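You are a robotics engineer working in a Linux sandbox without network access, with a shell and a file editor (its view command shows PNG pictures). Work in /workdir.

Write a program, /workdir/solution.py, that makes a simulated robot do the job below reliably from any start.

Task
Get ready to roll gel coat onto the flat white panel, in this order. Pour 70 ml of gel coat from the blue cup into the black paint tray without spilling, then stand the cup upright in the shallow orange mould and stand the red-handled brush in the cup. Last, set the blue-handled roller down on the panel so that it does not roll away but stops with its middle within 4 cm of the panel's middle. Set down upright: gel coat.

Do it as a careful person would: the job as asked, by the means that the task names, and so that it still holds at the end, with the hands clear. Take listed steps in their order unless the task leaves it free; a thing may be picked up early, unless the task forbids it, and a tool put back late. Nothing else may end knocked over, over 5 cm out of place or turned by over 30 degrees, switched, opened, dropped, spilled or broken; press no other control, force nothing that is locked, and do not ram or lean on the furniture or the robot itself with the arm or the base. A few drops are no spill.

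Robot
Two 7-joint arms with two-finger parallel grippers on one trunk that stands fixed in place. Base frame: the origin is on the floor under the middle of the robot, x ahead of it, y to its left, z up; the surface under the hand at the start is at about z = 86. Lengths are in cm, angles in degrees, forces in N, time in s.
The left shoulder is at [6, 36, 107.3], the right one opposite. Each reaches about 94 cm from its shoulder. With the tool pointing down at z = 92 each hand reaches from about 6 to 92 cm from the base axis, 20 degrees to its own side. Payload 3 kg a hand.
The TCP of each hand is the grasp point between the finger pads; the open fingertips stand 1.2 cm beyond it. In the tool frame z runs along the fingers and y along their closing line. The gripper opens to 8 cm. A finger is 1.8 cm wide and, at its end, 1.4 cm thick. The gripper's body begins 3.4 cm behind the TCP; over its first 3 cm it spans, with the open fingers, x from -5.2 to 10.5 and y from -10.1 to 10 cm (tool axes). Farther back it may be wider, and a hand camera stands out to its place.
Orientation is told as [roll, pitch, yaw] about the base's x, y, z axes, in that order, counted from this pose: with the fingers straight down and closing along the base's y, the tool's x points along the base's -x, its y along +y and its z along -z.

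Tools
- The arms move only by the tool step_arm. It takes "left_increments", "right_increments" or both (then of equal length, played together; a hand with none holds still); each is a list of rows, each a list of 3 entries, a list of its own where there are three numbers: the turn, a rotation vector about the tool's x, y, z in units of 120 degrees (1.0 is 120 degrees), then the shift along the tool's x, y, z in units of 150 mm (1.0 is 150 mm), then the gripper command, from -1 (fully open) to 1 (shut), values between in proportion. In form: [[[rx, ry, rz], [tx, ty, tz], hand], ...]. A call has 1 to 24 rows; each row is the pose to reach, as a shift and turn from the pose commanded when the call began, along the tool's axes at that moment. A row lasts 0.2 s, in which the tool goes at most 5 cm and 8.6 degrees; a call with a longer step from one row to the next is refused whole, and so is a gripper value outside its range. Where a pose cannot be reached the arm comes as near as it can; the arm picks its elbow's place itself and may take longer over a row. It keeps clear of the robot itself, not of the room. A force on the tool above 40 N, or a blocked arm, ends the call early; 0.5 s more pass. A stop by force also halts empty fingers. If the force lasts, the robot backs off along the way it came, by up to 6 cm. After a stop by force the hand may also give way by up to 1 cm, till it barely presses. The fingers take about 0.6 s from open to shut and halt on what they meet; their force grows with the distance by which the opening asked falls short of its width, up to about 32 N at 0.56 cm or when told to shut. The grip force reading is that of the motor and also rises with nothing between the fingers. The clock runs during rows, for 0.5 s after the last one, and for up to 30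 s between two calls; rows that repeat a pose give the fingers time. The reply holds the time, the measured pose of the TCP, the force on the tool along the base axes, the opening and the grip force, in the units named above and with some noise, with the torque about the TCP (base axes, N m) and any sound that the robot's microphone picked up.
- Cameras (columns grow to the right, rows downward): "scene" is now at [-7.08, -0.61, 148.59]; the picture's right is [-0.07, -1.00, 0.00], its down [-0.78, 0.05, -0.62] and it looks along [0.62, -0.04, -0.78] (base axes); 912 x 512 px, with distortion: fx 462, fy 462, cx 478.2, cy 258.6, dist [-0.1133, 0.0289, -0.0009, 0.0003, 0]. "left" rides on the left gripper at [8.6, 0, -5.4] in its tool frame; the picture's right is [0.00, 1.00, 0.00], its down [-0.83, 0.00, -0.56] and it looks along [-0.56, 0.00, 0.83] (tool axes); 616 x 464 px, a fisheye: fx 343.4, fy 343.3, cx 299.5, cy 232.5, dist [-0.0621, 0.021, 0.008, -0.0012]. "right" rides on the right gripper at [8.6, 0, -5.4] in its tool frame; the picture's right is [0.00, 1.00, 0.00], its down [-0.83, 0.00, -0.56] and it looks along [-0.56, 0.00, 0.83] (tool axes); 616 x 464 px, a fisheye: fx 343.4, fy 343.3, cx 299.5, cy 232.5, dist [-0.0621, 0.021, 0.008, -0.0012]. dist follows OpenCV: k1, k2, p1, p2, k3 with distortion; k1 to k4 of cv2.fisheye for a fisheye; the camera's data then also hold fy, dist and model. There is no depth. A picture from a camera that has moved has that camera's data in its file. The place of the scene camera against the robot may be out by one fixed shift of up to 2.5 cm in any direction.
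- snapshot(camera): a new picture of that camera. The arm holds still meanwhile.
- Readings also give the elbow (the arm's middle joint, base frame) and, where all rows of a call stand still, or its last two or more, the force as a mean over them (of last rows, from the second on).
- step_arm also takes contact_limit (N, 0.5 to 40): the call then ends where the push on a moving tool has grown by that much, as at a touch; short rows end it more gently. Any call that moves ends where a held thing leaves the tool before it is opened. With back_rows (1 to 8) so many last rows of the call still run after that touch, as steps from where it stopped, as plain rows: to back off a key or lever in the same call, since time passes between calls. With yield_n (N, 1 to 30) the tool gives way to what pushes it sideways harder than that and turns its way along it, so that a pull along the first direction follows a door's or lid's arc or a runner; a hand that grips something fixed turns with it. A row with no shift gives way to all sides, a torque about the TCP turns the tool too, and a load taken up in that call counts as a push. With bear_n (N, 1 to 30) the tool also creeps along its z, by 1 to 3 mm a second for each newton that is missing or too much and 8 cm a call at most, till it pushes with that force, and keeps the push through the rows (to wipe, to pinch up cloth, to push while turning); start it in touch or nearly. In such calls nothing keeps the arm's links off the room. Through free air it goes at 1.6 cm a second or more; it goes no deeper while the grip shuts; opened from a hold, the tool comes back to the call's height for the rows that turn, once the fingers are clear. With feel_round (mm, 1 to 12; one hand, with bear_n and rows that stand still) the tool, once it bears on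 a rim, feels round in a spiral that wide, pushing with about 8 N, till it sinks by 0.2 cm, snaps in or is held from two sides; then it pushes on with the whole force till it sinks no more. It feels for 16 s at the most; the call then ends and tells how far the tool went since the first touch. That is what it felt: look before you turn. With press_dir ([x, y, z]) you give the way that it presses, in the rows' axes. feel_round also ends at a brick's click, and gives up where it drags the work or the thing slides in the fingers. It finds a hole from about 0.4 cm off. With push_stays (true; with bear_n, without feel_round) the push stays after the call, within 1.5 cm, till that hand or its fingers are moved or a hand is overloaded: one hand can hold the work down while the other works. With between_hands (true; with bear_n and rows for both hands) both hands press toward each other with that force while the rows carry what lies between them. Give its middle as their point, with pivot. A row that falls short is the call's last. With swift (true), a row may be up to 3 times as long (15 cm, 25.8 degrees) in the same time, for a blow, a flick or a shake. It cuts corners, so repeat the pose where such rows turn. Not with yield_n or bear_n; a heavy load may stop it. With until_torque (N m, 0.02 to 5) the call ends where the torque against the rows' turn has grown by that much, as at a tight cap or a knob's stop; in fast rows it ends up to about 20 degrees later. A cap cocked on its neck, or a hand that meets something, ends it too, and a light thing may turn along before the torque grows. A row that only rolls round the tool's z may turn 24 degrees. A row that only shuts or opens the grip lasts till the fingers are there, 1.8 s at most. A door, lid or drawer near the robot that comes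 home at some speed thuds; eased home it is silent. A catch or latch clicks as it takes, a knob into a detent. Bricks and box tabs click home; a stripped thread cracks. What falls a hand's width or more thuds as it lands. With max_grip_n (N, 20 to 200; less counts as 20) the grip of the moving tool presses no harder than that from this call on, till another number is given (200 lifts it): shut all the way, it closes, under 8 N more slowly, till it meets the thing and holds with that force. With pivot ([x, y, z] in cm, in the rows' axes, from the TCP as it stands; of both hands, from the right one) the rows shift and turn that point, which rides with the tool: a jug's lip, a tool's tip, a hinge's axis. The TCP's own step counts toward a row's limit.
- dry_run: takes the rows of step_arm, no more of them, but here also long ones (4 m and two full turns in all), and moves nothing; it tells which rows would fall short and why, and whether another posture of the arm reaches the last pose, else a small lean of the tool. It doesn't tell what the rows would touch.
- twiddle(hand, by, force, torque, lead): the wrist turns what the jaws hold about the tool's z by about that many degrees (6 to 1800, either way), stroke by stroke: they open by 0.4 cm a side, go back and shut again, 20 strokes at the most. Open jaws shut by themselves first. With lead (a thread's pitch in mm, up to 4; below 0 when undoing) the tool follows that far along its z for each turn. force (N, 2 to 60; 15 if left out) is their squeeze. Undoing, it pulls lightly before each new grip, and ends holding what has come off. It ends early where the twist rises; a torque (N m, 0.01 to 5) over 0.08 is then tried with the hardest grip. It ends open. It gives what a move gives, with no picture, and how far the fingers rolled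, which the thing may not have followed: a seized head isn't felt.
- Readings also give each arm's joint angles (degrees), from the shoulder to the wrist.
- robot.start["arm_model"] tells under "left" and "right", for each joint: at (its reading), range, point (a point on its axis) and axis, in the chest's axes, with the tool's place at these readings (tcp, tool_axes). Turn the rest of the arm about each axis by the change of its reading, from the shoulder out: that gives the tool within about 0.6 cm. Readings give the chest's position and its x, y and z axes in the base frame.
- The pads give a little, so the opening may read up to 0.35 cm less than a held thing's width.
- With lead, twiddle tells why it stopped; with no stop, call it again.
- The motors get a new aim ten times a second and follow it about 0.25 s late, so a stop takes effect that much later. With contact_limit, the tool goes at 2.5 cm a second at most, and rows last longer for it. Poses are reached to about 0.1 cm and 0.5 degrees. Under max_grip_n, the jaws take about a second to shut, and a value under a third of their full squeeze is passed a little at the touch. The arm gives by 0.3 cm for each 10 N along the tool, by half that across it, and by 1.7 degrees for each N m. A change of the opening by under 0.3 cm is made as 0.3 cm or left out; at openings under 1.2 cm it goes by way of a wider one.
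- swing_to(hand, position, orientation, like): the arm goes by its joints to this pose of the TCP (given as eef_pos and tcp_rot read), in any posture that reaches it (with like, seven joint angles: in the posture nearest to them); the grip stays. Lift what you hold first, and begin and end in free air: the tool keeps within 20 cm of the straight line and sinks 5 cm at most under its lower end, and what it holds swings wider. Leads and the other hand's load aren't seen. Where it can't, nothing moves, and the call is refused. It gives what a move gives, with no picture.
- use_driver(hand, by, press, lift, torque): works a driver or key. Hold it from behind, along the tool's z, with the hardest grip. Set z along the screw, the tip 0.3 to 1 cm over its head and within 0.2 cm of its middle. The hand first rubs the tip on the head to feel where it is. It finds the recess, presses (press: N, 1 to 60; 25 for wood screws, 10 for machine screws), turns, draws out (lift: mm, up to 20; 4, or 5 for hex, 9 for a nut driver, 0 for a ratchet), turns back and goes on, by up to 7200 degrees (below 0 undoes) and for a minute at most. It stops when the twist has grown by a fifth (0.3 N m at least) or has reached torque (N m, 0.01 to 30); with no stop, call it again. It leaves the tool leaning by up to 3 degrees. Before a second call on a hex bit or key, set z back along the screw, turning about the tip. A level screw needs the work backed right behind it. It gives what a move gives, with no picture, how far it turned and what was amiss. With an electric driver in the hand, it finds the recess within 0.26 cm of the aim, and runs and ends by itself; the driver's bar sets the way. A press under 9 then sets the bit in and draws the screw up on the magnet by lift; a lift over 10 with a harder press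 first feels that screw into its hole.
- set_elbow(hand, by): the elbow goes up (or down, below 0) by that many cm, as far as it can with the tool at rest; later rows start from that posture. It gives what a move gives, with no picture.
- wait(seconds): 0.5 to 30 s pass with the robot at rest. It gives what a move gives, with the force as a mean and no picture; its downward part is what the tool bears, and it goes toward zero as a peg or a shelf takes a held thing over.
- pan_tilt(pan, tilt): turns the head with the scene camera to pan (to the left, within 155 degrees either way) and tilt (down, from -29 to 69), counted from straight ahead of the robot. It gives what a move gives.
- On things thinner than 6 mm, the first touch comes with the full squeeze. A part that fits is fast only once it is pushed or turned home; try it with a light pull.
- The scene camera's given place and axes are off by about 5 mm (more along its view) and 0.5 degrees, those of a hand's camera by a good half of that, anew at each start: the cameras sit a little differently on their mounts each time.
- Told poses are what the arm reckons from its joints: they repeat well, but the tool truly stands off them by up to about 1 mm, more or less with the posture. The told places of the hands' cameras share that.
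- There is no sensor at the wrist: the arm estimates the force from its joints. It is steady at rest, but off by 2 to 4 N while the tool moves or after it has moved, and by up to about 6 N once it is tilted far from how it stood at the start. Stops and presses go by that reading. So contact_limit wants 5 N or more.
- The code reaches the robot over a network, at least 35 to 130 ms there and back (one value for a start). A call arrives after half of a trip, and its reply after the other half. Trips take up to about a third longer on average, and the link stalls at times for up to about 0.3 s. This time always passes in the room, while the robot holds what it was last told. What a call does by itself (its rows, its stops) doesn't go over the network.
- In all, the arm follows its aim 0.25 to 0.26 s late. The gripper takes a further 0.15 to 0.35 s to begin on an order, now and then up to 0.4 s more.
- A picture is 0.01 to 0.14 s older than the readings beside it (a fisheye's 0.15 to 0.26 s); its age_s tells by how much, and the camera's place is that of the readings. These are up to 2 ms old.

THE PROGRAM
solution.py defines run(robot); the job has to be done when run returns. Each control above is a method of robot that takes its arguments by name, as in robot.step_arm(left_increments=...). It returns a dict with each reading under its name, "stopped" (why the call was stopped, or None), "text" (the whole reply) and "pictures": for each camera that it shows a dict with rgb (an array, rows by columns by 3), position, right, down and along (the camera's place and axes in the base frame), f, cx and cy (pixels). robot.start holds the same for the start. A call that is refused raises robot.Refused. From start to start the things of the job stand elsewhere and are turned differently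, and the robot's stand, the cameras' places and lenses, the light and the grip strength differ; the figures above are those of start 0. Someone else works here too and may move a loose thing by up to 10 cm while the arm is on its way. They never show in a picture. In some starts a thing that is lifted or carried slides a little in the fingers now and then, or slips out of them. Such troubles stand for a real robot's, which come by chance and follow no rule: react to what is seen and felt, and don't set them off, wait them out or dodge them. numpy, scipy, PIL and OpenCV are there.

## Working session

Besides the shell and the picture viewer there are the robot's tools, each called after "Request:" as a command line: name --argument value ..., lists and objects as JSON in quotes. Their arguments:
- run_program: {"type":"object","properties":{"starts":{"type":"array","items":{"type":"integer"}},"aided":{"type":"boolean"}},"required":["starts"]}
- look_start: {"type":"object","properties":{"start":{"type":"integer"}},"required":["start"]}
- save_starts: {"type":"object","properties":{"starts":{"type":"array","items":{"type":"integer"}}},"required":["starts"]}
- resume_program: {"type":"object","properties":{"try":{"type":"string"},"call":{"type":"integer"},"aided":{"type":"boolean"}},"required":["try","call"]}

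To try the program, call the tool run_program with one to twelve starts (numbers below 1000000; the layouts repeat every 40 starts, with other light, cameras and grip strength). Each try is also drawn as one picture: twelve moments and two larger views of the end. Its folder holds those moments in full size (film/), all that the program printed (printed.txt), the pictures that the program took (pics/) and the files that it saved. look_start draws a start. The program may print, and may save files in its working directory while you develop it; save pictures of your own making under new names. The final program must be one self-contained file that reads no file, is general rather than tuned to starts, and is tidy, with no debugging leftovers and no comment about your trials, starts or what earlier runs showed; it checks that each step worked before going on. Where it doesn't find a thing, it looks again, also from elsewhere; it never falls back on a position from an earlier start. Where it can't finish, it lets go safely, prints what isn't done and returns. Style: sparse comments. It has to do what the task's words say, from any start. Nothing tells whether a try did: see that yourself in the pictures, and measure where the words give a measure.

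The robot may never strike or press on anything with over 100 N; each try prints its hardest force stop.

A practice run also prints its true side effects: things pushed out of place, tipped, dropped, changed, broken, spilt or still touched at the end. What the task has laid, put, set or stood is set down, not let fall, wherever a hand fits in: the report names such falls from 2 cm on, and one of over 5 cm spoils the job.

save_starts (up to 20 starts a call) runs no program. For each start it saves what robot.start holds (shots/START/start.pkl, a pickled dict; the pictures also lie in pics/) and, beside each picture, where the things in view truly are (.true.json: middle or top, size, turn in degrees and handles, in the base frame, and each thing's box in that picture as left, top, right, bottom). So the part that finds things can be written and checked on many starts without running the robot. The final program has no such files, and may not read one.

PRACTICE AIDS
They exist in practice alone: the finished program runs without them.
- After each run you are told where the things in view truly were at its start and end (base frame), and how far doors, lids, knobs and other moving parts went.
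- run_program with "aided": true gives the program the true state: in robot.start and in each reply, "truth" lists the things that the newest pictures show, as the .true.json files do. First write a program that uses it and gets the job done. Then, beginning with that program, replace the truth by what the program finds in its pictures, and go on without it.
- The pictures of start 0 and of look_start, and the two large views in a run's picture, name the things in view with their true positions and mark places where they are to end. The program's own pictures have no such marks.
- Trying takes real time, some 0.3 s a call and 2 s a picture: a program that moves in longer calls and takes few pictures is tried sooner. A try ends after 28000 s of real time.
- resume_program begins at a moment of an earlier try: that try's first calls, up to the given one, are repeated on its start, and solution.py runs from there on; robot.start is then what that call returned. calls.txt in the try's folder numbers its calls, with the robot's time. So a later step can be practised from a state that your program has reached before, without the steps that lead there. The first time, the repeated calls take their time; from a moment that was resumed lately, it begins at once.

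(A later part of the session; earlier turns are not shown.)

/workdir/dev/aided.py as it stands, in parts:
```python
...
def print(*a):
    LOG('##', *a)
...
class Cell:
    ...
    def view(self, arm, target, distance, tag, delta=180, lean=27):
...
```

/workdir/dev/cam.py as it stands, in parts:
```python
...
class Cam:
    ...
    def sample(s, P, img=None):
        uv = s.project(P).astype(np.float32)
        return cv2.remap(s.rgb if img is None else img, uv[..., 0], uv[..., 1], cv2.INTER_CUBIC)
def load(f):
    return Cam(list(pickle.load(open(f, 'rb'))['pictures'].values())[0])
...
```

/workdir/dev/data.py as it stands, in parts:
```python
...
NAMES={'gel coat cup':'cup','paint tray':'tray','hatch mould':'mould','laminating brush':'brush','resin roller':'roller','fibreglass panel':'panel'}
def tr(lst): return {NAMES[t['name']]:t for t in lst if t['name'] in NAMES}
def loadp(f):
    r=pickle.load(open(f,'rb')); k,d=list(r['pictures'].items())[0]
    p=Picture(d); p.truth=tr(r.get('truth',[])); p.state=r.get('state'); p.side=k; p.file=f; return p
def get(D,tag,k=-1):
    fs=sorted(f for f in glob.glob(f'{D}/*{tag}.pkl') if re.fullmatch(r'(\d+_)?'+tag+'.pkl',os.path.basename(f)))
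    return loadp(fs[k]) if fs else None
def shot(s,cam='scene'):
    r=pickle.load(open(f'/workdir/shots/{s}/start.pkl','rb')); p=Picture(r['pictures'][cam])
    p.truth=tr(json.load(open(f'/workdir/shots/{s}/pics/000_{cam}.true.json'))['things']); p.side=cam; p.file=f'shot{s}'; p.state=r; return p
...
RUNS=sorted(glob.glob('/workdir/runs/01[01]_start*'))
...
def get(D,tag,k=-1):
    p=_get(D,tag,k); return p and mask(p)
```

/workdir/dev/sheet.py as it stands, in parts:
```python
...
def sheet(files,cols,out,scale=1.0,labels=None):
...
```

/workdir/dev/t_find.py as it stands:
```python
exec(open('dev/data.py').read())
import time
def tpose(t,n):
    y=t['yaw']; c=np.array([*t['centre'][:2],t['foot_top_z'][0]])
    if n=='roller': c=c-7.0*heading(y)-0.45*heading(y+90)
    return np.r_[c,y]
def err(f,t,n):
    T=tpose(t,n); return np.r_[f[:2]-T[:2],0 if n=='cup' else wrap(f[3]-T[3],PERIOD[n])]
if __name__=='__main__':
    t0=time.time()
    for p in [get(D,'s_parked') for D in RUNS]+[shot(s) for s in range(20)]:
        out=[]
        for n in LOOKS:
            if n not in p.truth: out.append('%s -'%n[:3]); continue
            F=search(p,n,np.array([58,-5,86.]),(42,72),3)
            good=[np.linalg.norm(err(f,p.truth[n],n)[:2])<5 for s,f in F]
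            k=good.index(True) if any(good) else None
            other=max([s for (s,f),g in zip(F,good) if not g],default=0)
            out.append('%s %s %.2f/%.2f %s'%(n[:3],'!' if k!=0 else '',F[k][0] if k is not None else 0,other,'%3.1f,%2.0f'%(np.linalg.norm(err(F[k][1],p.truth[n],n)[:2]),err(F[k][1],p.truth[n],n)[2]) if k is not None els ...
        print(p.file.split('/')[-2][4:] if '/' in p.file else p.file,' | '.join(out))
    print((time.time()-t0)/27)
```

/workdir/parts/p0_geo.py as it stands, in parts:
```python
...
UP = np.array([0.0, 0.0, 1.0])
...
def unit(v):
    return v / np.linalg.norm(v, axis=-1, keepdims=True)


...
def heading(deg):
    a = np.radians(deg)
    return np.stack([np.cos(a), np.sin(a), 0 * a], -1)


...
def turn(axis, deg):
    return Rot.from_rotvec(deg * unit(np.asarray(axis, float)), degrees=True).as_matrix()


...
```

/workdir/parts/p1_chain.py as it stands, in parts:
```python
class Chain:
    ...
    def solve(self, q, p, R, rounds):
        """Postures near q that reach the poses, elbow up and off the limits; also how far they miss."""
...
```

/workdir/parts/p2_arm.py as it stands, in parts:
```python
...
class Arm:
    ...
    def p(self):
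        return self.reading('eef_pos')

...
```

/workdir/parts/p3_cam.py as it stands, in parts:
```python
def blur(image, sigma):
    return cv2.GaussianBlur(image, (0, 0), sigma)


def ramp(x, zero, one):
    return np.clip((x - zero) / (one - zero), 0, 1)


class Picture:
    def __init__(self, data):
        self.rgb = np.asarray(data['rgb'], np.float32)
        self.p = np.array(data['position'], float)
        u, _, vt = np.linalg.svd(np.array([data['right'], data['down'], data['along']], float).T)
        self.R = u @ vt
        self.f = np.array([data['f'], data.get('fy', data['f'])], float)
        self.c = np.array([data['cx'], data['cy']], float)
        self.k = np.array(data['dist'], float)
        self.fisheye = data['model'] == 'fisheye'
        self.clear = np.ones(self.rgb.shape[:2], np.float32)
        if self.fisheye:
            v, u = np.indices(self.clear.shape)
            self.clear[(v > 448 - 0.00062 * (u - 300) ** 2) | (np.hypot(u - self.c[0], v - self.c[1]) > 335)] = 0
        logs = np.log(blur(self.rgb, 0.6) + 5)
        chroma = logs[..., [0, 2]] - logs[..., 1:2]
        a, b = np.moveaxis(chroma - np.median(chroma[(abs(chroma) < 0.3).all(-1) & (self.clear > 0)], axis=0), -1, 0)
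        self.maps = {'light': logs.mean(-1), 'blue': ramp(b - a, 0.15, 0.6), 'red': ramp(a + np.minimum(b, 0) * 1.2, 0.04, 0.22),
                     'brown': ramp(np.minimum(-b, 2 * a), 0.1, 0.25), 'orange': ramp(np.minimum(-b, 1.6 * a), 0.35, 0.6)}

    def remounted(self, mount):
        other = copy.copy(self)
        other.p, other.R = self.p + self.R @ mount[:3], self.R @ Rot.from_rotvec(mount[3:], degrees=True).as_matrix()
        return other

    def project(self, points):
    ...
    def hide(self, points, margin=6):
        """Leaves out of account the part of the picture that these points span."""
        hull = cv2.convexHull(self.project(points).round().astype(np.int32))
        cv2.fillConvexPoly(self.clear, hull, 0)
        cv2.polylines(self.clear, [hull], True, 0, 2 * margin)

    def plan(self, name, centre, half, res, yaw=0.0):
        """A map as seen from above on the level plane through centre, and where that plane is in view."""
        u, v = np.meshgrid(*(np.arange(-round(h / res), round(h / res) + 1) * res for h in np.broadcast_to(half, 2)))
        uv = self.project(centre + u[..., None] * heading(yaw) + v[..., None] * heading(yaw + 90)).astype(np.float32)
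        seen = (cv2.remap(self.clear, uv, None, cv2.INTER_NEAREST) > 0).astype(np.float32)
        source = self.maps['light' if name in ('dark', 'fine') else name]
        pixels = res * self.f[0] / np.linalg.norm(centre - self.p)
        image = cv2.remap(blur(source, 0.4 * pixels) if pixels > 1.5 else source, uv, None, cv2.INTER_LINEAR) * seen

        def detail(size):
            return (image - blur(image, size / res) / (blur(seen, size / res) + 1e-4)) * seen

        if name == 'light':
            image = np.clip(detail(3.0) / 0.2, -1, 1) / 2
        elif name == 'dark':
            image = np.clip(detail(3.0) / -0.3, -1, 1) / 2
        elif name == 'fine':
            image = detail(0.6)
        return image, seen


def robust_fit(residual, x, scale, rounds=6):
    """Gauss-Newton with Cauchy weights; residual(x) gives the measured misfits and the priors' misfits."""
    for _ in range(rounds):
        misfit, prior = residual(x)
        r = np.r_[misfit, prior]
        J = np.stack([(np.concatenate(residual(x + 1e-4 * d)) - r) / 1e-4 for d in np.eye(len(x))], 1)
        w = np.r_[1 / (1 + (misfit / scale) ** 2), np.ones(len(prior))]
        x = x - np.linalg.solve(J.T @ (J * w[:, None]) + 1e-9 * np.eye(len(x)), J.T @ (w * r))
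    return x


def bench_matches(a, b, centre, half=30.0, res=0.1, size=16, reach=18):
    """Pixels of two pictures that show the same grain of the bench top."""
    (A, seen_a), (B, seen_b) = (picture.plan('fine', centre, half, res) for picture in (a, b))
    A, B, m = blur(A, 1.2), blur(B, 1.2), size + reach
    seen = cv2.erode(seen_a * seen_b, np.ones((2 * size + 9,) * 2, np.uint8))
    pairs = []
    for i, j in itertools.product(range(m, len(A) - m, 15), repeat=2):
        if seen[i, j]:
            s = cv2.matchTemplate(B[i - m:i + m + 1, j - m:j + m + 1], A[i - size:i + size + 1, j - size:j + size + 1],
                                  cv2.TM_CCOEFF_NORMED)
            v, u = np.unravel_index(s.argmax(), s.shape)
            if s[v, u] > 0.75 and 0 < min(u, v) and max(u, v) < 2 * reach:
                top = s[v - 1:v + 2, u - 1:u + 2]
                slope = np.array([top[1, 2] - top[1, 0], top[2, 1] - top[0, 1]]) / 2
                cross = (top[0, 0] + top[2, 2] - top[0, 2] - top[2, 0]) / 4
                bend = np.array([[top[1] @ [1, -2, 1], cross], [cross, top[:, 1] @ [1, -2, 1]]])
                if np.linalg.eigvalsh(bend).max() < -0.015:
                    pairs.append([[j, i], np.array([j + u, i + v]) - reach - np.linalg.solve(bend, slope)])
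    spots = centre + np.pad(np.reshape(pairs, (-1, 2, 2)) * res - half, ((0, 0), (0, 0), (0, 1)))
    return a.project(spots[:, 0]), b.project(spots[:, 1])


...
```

View /workdir/dev/a.png

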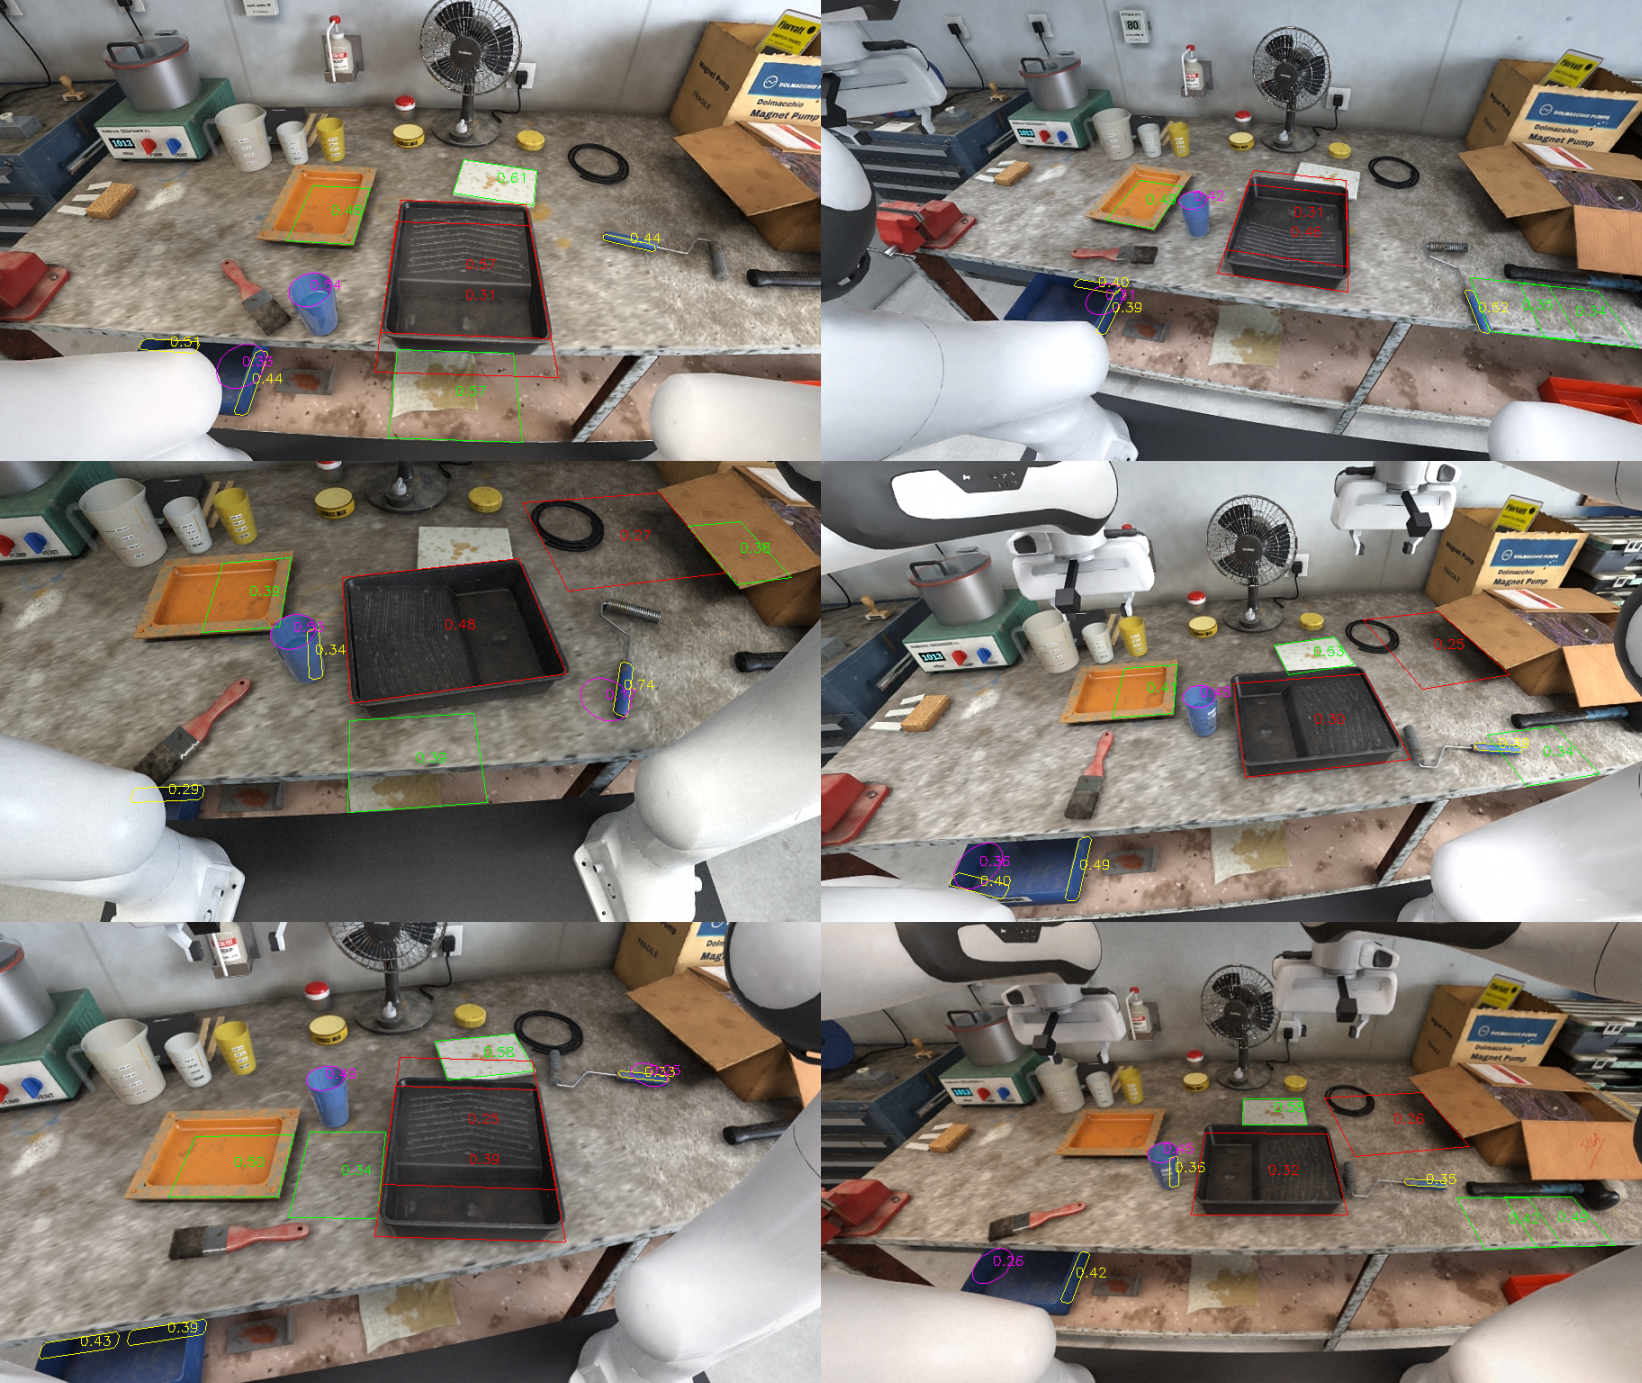

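```bash
cd /workdir; python - <<'E'
exec(open('dev/data.py').read())
S={}
for s in range(20):
    for n,t in shot(s).truth.items(): S.setdefault(n,set()).add((tuple(t['size']),tuple(t['foot_top_z']),t['tilt']))
for n in S: print(n,S[n])
r=pickle.load(open('runs/011_start0/04_mould.pkl','rb')); print([t for t in r['truth'] if 'mould' in t['name']])
E
python - <<'E'
import re
s=open('/workdir/parts/p3_cam.py').read()
old=s[s.index("        self.maps = {"):s.index("    def remounted")]
new='''        light = logs.mean(-1)
        self.maps = {'light': light, 'dark': -light / 0.8, 'white': (logs.min(-1) - np.hypot(a, b)) / 0.5,
                     'blue': ramp(b - a, 0.15, 0.6), 'red': ramp(a + np.minimum(b, 0) * 1.2, 0.04, 0.22),
                     'brown': ramp(np.minimum(-b, 2 * a), 0.1, 0.25), 'orange': ramp(np.minimum(-b, 1.6 * a), 0.35, 0.6)}

'''
s=s.replace(old,new)
old=s[s.index("    def plan("):s.index("def robust_fit")]
new='''    def sample(self, name, points, res=0.0):
        """A map's values at an array of points, smoothed to that spacing, and which of them are in view."""
        uv = self.project(points).astype(np.float32)
        pixels = res * self.f[0] / np.linalg.norm(points.mean((0, 1)) - self.p)
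        source = blur(self.maps[name], 0.4 * pixels) if pixels > 1.5 else self.maps[name]
        return (cv2.remap(source, uv, None, cv2.INTER_LINEAR, borderMode=cv2.BORDER_REPLICATE),
                cv2.remap(self.clear, uv, None, cv2.INTER_NEAREST))

    def plan(self, name, centre, half, res, level, yaw=0.0):
        """A map less its local mean, as seen from above on the level plane through centre, and what is in view."""
        u, v = np.meshgrid(*(np.arange(-round(h / res), round(h / res) + 1) * res for h in np.broadcast_to(half, 2)))
        image, seen = self.sample(name, centre + u[..., None] * heading(yaw) + v[..., None] * heading(yaw + 90), res)
        return (image - blur(image * seen, level / res) / (blur(seen, level / res) + 1e-4)) * seen, seen


'''
s=s.replace(old,new).replace("picture.plan('fine', centre, half, res)","picture.plan('light', centre, half, res, 0.6)")
open('/workdir/parts/p3_cam.py','w').write(s)
E
cat > parts/p4_find.py <<'E'


def mirrored(*stations):
    """An outline from its half widths along the thing's x."""
    side = np.array(stations, float)
    return np.r_[side * [1, -1], side[::-1]]


def oblong(length, width):
    return mirrored((-length, width), (length, width))


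BRUSH_HANDLE = mirrored((-11.1, 0.1), (-10.8, 0.8), (-10, 1.3), (-8.5, 1.5), (-7, 1.45), (-5, 1.25), (-3.2, 1.07),
                        (-2.3, 1.15), (-1, 1.65), (0.5, 2.15), (2, 2.4))
# A thing's outlines: map, height, shape, and the scale of that shape at the foot where the sides show in the same map.
LOOKS = {'cup': [('blue', 9.9, 3.62 * heading(np.arange(0, 360, 10.0))[:, :2], 0.77)],
         'tray': [('dark', 6.4, oblong(17, 14), 0.88)],
         'mould': [('brown', 2.6, oblong(13.8, 10.8), 0)],
         'panel': [('white', 1.2, oblong(7.5, 10), 0)],
         'brush': [('red', 1.0, BRUSH_HANDLE, 0), ('dark', 1.0, mirrored((2, 2.5), (11.2, 2.55)), 0)],
         'roller': [('blue', 1.2, mirrored((-5.7, 0.6), (-5.2, 1.15), (5.2, 1.15), (5.7, 0.6)), 0)]}
PERIOD = {'cup': 1, 'brush': 360, 'tray': 180, 'mould': 180, 'panel': 180, 'roller': 180}


def placed(outline, pose, height):
    return pose[:3] + np.c_[outline, np.full(len(outline), height)] @ turn(UP, pose[3]).T


def stencil(outline, yaw, res, band):
    """Weights that are positive just inside an outline and negative just outside."""
    n = int((np.linalg.norm(outline, axis=1).max() + 2 * band) / res)
    mask = np.zeros((2 * n + 1, 2 * n + 1), np.uint8)
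    corners = (outline @ turn(UP, yaw)[:2, :2].T / res + n) * 16
    cv2.fillPoly(mask, [corners.round().astype(np.int32)], 255, cv2.LINE_AA, 4)
    weights = mask - blur(mask.astype(np.float32), band / res)
    return (weights - weights.mean()) / weights.clip(0).sum()


def candidates(picture, name, centre, half, count):
    """Poses (x, y, foot, yaw) round the centre at which the picture is most like the thing."""
    res, band, step = (0.4, 0.8, 10.0) if name in ('cup', 'brush', 'roller') else (0.6, 1.2, 5.0)
    yaws, scores = np.arange(0, PERIOD[name], step), 0
    for rank, (kind, height, outline, _) in enumerate(LOOKS[name]):
        stencils = [stencil(outline, yaw, res, band) for yaw in yaws]
        extent = (np.round(np.divide(half, res)) + len(stencils[0]) // 2) * res
        image = picture.plan(kind, centre + height * UP, extent, res, 3.0)[0].clip(-0.4, 0.4)
        scores = scores + np.array([cv2.matchTemplate(image, s, cv2.TM_CCORR) for s in stencils]) / (1 + 2 * rank)
    score, poses = scores.max(0), []
    for _ in range(count):
        v, u = np.unravel_index(score.argmax(), score.shape)
        shift = res * np.array([u - score.shape[1] // 2, v - score.shape[0] // 2, 0])
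        poses.append(np.r_[centre + shift, yaws[scores[:, v, u].argmax()]])
        cv2.circle(score, (int(u), int(v)), int(6 / res), -1, -1)
    return poses


def silhouette(picture, look, pose, count=100):
    """Evenly spaced points on an outline as this camera sees it, with their outward normals."""
    _, height, outline, foot = look
    ring = placed(outline, pose, height)
    if foot:
        low = picture.p + (placed(foot * outline, pose, 0) - picture.p) * (1 - height / (picture.p[2] - pose[2]))
        both = np.r_[ring, low]
        ring = both[cv2.convexHull(both[:, :2].astype(np.float32), returnPoints=False)[:, 0]]
    ring = np.r_[ring, ring[:1]]
    run = np.r_[0, np.linalg.norm(np.diff(ring, axis=0), axis=1).cumsum()]
    points = np.stack([np.interp(np.arange(count) * run[-1] / count, run, column) for column in ring.T], 1)
    return points, unit(np.cross(np.roll(points, -1, 0) - np.roll(points, 1, 0), UP))


def fit_outline(picture, name, pose):
    """The pose moved onto the picture's edges, and the share of the outline that they bear out."""
    pose = pose.copy()
    grain = max(0.1, 1.2 * np.linalg.norm(pose[:3] - picture.p) / picture.f[0])
    for reach in (1.0, 0.8, 0.5, 0.4, 0.3):
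        reach = reach * (1 if name in ('brush', 'roller') else 1.8) + grain
        offsets = np.arange(-reach - 3 * grain, reach + 3 * grain, grain / 4)
        rows, misfit, weight, visible = [], [], [], []
        for rank, look in enumerate(LOOKS[name]):
            points, normals = silhouette(picture, look, pose, 100 // (1 + 2 * rank))
            values, seen = picture.sample(look[0], points[:, None] + offsets[:, None] * normals[:, None])
            step = -12 * gaussian_filter1d(gaussian_filter1d(values, 0.7, axis=0, mode='wrap'), 4, order=1)[:, 12:-12]
            rows += [np.c_[normals[:, :2], np.radians(np.cross(points - pose[:3], normals)[:, 2]) * (name != 'cup')]]
            misfit += [offsets[12:-12][step.argmax(1)]]
            weight += [ramp(step.max(1), 0.1, 0.35) * seen.min(1)]
            visible += [seen.min(1)]
        J, misfit, weight, visible = map(np.concatenate, (rows, misfit, weight, visible))
        x = np.zeros(3)
        for _ in range(4):
            w = weight / (1 + ((misfit - J @ x) / (reach / 2.5)) ** 2)
            x = np.linalg.solve(J.T @ (J * w[:, None]) + np.diag([0.5, 0.5, 0.005]), J.T @ (w * misfit))
        pose[[0, 1, 3]] += x
    return (weight * (abs(misfit - J @ x) < 0.2 + 1.5 * grain)).sum() / max(visible.sum(), 0.6 * len(visible)), pose


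def search(picture, name, centre, half, count=2):
    """Likely poses of a thing with their support, best first."""
    return sorted((fit_outline(picture, name, pose) for pose in candidates(picture, name, centre, half, count)), key=lambda f: -f[0])
E
python - <<'E'
s=open('/workdir/dev/data.py').read()
s=s.replace("def tr(lst): return {NAMES[t['name']]:t for t in lst if t['name'] in NAMES}","""def tr(lst):
    T={NAMES[t['name']]:t for t in lst if t['name'] in NAMES}
    for t in lst:
        if t['name']=='mould' and 'mould' not in T: T['mould']=dict(centre=t['top'],yaw=t['yaw'],foot_top_z=[86,88.6],tilt=0)
    return T""")
open('/workdir/dev/data.py','w').write(s)
s=open('/workdir/dev/t_find.py').read()
s=s.replace("(42,72),3)","(42,72),5)\n            if n=='tray': p.hide(np.r_[placed(oblong(17,14),F[0][1],6.5),placed(oblong(15,12),F[0][1],0)],2)")
open('/workdir/dev/t_find.py','w').write(s)
E
python dev/t_find.py
```

```text
cup {((7.4, 7.2, 10.0), (86.0, 96.0), 0)}
tray {((34.0, 28.0, 6.5), (86.0, 92.5), 0)}
brush {((22.0, 5.1, 1.7), (86.0, 87.7), 0)}
roller {((25.5, 11.6, 2.4), (79.8, 94.8), 99), ((25.5, 11.6, 2.4), (86.0, 88.5), 0)}
panel {((15.0, 20.0, 1.2), (86.0, 87.2), 0)}
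mould {((27.6, 21.6, 2.6), (86.0, 88.6), 0)}
[{'name': 'mould', 'top': [59.4, 35.1, 86.6], 'size': [20.6, 14.6], 'yaw': 177.0}, {'name': 'hatch mould', 'centre': [59.4, 35.1, 87.3], 'size': [27.6, 21.6, 2.6], 'yaw': 177.0, 'tilt': 0, 'foot_top_z': [86.0, 88.6]}]
start2 cup  0.97/0.41 2.9, 0 | tra  0.78/0.50 3.2,-0 | mou  0.56/0.36 2.4,-0 | pan  0.90/0.69 3.5,-0 | bru  0.91/0.66 3.9, 0 | rol ! 0.59/0.71 2.2, 1
start0 cup  0.99/0.22 2.1, 0 | tra  0.83/0.62 2.3, 1 | mou  0.83/0.51 1.1,-0 | pan  1.00/0.58 2.5, 1 | bru  0.86/0.67 1.8,-0 | rol  1.00/0.61 2.9,-1
start1 cup  0.93/0.32 0.4, 0 | tra  0.87/0.38 0.1, 1 | mou  0.56/0.28 0.6, 1 | pan  1.00/0.67 0.4, 1 | bru  0.96/0.70 0.8,-0 | rol  1.00/0.61 2.3, 5
start14 cup  0.96/0.31 1.0, 0 | tra  0.89/0.51 0.8, 0 | mou  0.72/0.38 1.4,-0 | pan  1.00/0.54 0.9,-0 | bru  0.92/0.69 1.8, 0 | rol  0.99/0.74 2.8,-7
start18 cup  1.00/0.35 2.0, 0 | tra  0.78/0.65 1.5, 0 | mou  0.65/0.46 0.9,-1 | pan  0.97/0.64 2.3, 0 | bru  0.91/0.71 1.6, 1 | rol  1.00/0.65 2.3,-1
start4 cup  0.96/0.31 2.3, 0 | tra  0.61/0.44 2.3, 1 | mou  0.55/0.34 2.9, 1 | pan  0.79/0.58 2.5,-0 | bru  0.97/0.66 1.7, 3 | rol  0.81/0.72 2.9,-6
start6 cup  1.00/0.40 2.7, 0 | tra  0.63/0.57 2.9, 1 | mou  0.53/0.34 2.2, 3 | pan  0.96/0.58 3.4, 1 | bru  0.97/0.71 2.4, 1 | rol ! 0.00/0.78 ------
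shot0 cup  0.99/0.24 2.2, 0 | tra  0.82/0.62 2.3, 1 | mou  0.83/0.51 1.1, 0 | pan  1.00/0.60 2.5, 1 | bru  0.88/0.67 1.8,-0 | rol  1.00/0.61 2.9,-1
shot1 cup  0.93/0.26 0.4, 0 | tra  0.86/0.37 0.0, 1 | mou  0.53/0.29 0.8, 1 | pan  1.00/0.66 0.4, 0 | bru  0.96/0.70 0.8, 0 | rol  1.00/0.62 2.2, 5
shot2 cup  0.97/0.46 2.9, 0 | tra  0.77/0.48 3.2,-0 | mou  0.56/0.36 2.4, 0 | pan  0.90/0.60 3.5,-1 | bru  0.94/0.66 3.9, 0 | rol  0.61/0.58 2.2, 1
shot3 cup  0.99/0.57 0.1, 0 | tra  0.80/0.59 0.6,-1 | mou  0.75/0.31 0.2,-0 | pan  1.00/0.62 0.2, 0 | bru ! 0.68/0.71 0.6, 1 | rol  0.98/0.70 0.5,-5
shot4 cup  0.96/0.40 2.3, 0 | tra  0.67/0.52 2.4, 1 | mou  0.56/0.37 3.0, 0 | pan  0.77/0.59 2.5,-0 | bru  0.98/0.66 1.7, 3 | rol  0.94/0.72 2.9,-6
shot5 cup  0.98/0.66 1.4, 0 | tra  0.92/0.47 1.6,-0 | mou  0.94/0.52 1.3,-0 | pan  1.00/0.62 1.3, 0 | bru  0.99/0.65 2.0, 0 | rol  0.73/0.69 0.4,-0
shot6 cup  1.00/0.33 2.7, 0 | tra  0.64/0.46 3.1, 1 | mou  0.51/0.32 1.7, 1 | pan  0.97/0.58 3.4, 1 | bru  0.94/0.71 2.3, 0 | rol  0.98/0.81 2.3,-1
shot7 cup  1.00/0.32 1.0, 0 | tra  0.84/0.59 0.5,-0 | mou  0.62/0.38 0.4,-1 | pan  0.97/0.59 1.2,-0 | bru  0.99/0.83 0.2,-1 | rol  1.00/0.68 1.1, 2
shot8 cup  0.96/0.28 2.1, 0 | tra  0.61/0.43 1.7,-1 | mou  0.59/0.33 3.2,-1 | pan  1.00/0.68 1.3,-1 | bru  0.81/0.64 2.3,-4 | rol  0.99/0.54 0.7,-0
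shot9 cup  1.00/0.47 0.3, 0 | tra  0.73/0.41 0.1,-0 | mou  0.71/0.35 0.8,-0 | pan  1.00/0.56 0.5,-0 | bru  0.82/0.64 0.6,-4 | rol  0.61/0.50 2.0,-1
shot10 cup  0.95/0.56 1.2, 0 | tra  0.68/0.49 1.5,-0 | mou  0.70/0.39 0.2,-0 | pan  1.00/0.55 2.2, 0 | bru  0.95/0.71 1.3, 1 | rol  1.00/0.63 3.2, 5
shot11 cup  1.00/0.28 2.1, 0 | tra  0.70/0.54 2.2, 0 | mou  0.51/0.31 0.9,-0 | pan  0.80/0.59 2.8, 0 | bru  0.94/0.73 1.5, 4 | rol  0.97/0.66 2.2, 0
shot12 cup  0.97/0.53 0.6, 0 | tra  0.76/0.58 1.4, 1 | mou  0.70/0.34 1.6,-0 | pan  0.99/0.62 1.1, 0 | bru  0.98/0.72 1.3, 1 | rol  0.99/0.89 2.3, 5
shot13 cup  1.00/0.28 1.6, 0 | tra  0.65/0.48 1.6, 0 | mou  0.51/0.24 0.8,-0 | pan  1.00/0.51 1.6, 0 | bru  0.95/0.68 2.4, 0 | rol  1.00/0.72 2.1,-2
shot14 cup  0.96/0.43 1.0, 0 | tra  0.88/0.48 0.8, 0 | mou  0.68/0.36 1.4,-0 | pan  1.00/0.61 0.9,-0 | bru  0.95/0.69 1.8, 0 | rol  0.99/0.74 2.8,-6
shot15 cup  1.00/0.41 1.6, 0 | tra  0.84/0.52 0.4,-0 | mou  0.59/0.24 1.1,-1 | pan  0.84/0.68 1.5,-0 | bru  0.73/0.62 0.8,-1 | rol ! 0.00/0.60 ------
shot16 cup  1.00/0.60 1.9, 0 | tra  0.88/0.40 1.2,-1 | mou  0.57/0.47 2.0,-4 | pan  1.00/0.72 1.8,-0 | bru  0.94/0.79 2.3,-5 | rol  1.00/0.66 1.3, 5
shot17 cup  0.87/0.32 2.3, 0 | tra  0.61/0.50 1.9, 0 | mou  0.74/0.34 1.6, 0 | pan  0.90/0.52 1.9, 1 | bru  0.94/0.70 1.5,-2 | rol  1.00/0.78 1.4, 0
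shot18 cup  1.00/0.47 2.0, 0 | tra  0.80/0.70 1.6, 0 | mou  0.59/0.46 0.9,-1 | pan  0.97/0.69 2.3, 0 | bru  0.98/0.69 1.6, 1 | rol  1.00/0.60 2.3,-1
shot19 cup  0.83/0.42 2.1, 0 | tra  0.86/0.51 2.0, 0 | mou  0.66/0.41 2.9, 1 | pan  1.00/0.57 2.3, 0 | bru  0.93/0.66 2.0, 0 | rol  1.00/0.71 1.8, 5
0.7033298986929434
```

```bash
cd /workdir; cat > dev/t_fp.py <<'E'
exec(open('dev/t_find.py').read().split("if __name__")[0])
import sys; sys.path.insert(0,'dev'); from sheet import sheet
ims=[]
for p in [get(RUNS[i],'s_parked') for i in (0,)]+[shot(s) for s in (3,7,15)]:
    im=p.rgb[:,:,::-1].astype(np.uint8).copy()
    for n,col in (('roller',(0,255,255)),('brush',(0,255,0)),('mould',(255,0,255))):
        for s,f in search(p,n,np.array([58,-5,86.]),(42,72),5)[:3 if n!='mould' else 1]:
            uv=p.project(silhouette(p,LOOKS[n][0],f)[0])
            cv2.polylines(im,[uv.astype(np.int32)],True,col,1); cv2.putText(im,'%.2f'%s,tuple(uv.mean(0).astype(int)+8),0,0.5,col,1)
    ims+=[im[:420],(255*np.dstack([p.maps['blue'],p.maps['brown']*.6,p.maps['red']])).astype(np.uint8)[:420]]
sheet(ims,2,'dev/a.png',0.9)
E
python dev/t_fp.py
```

```text
(no output)
```

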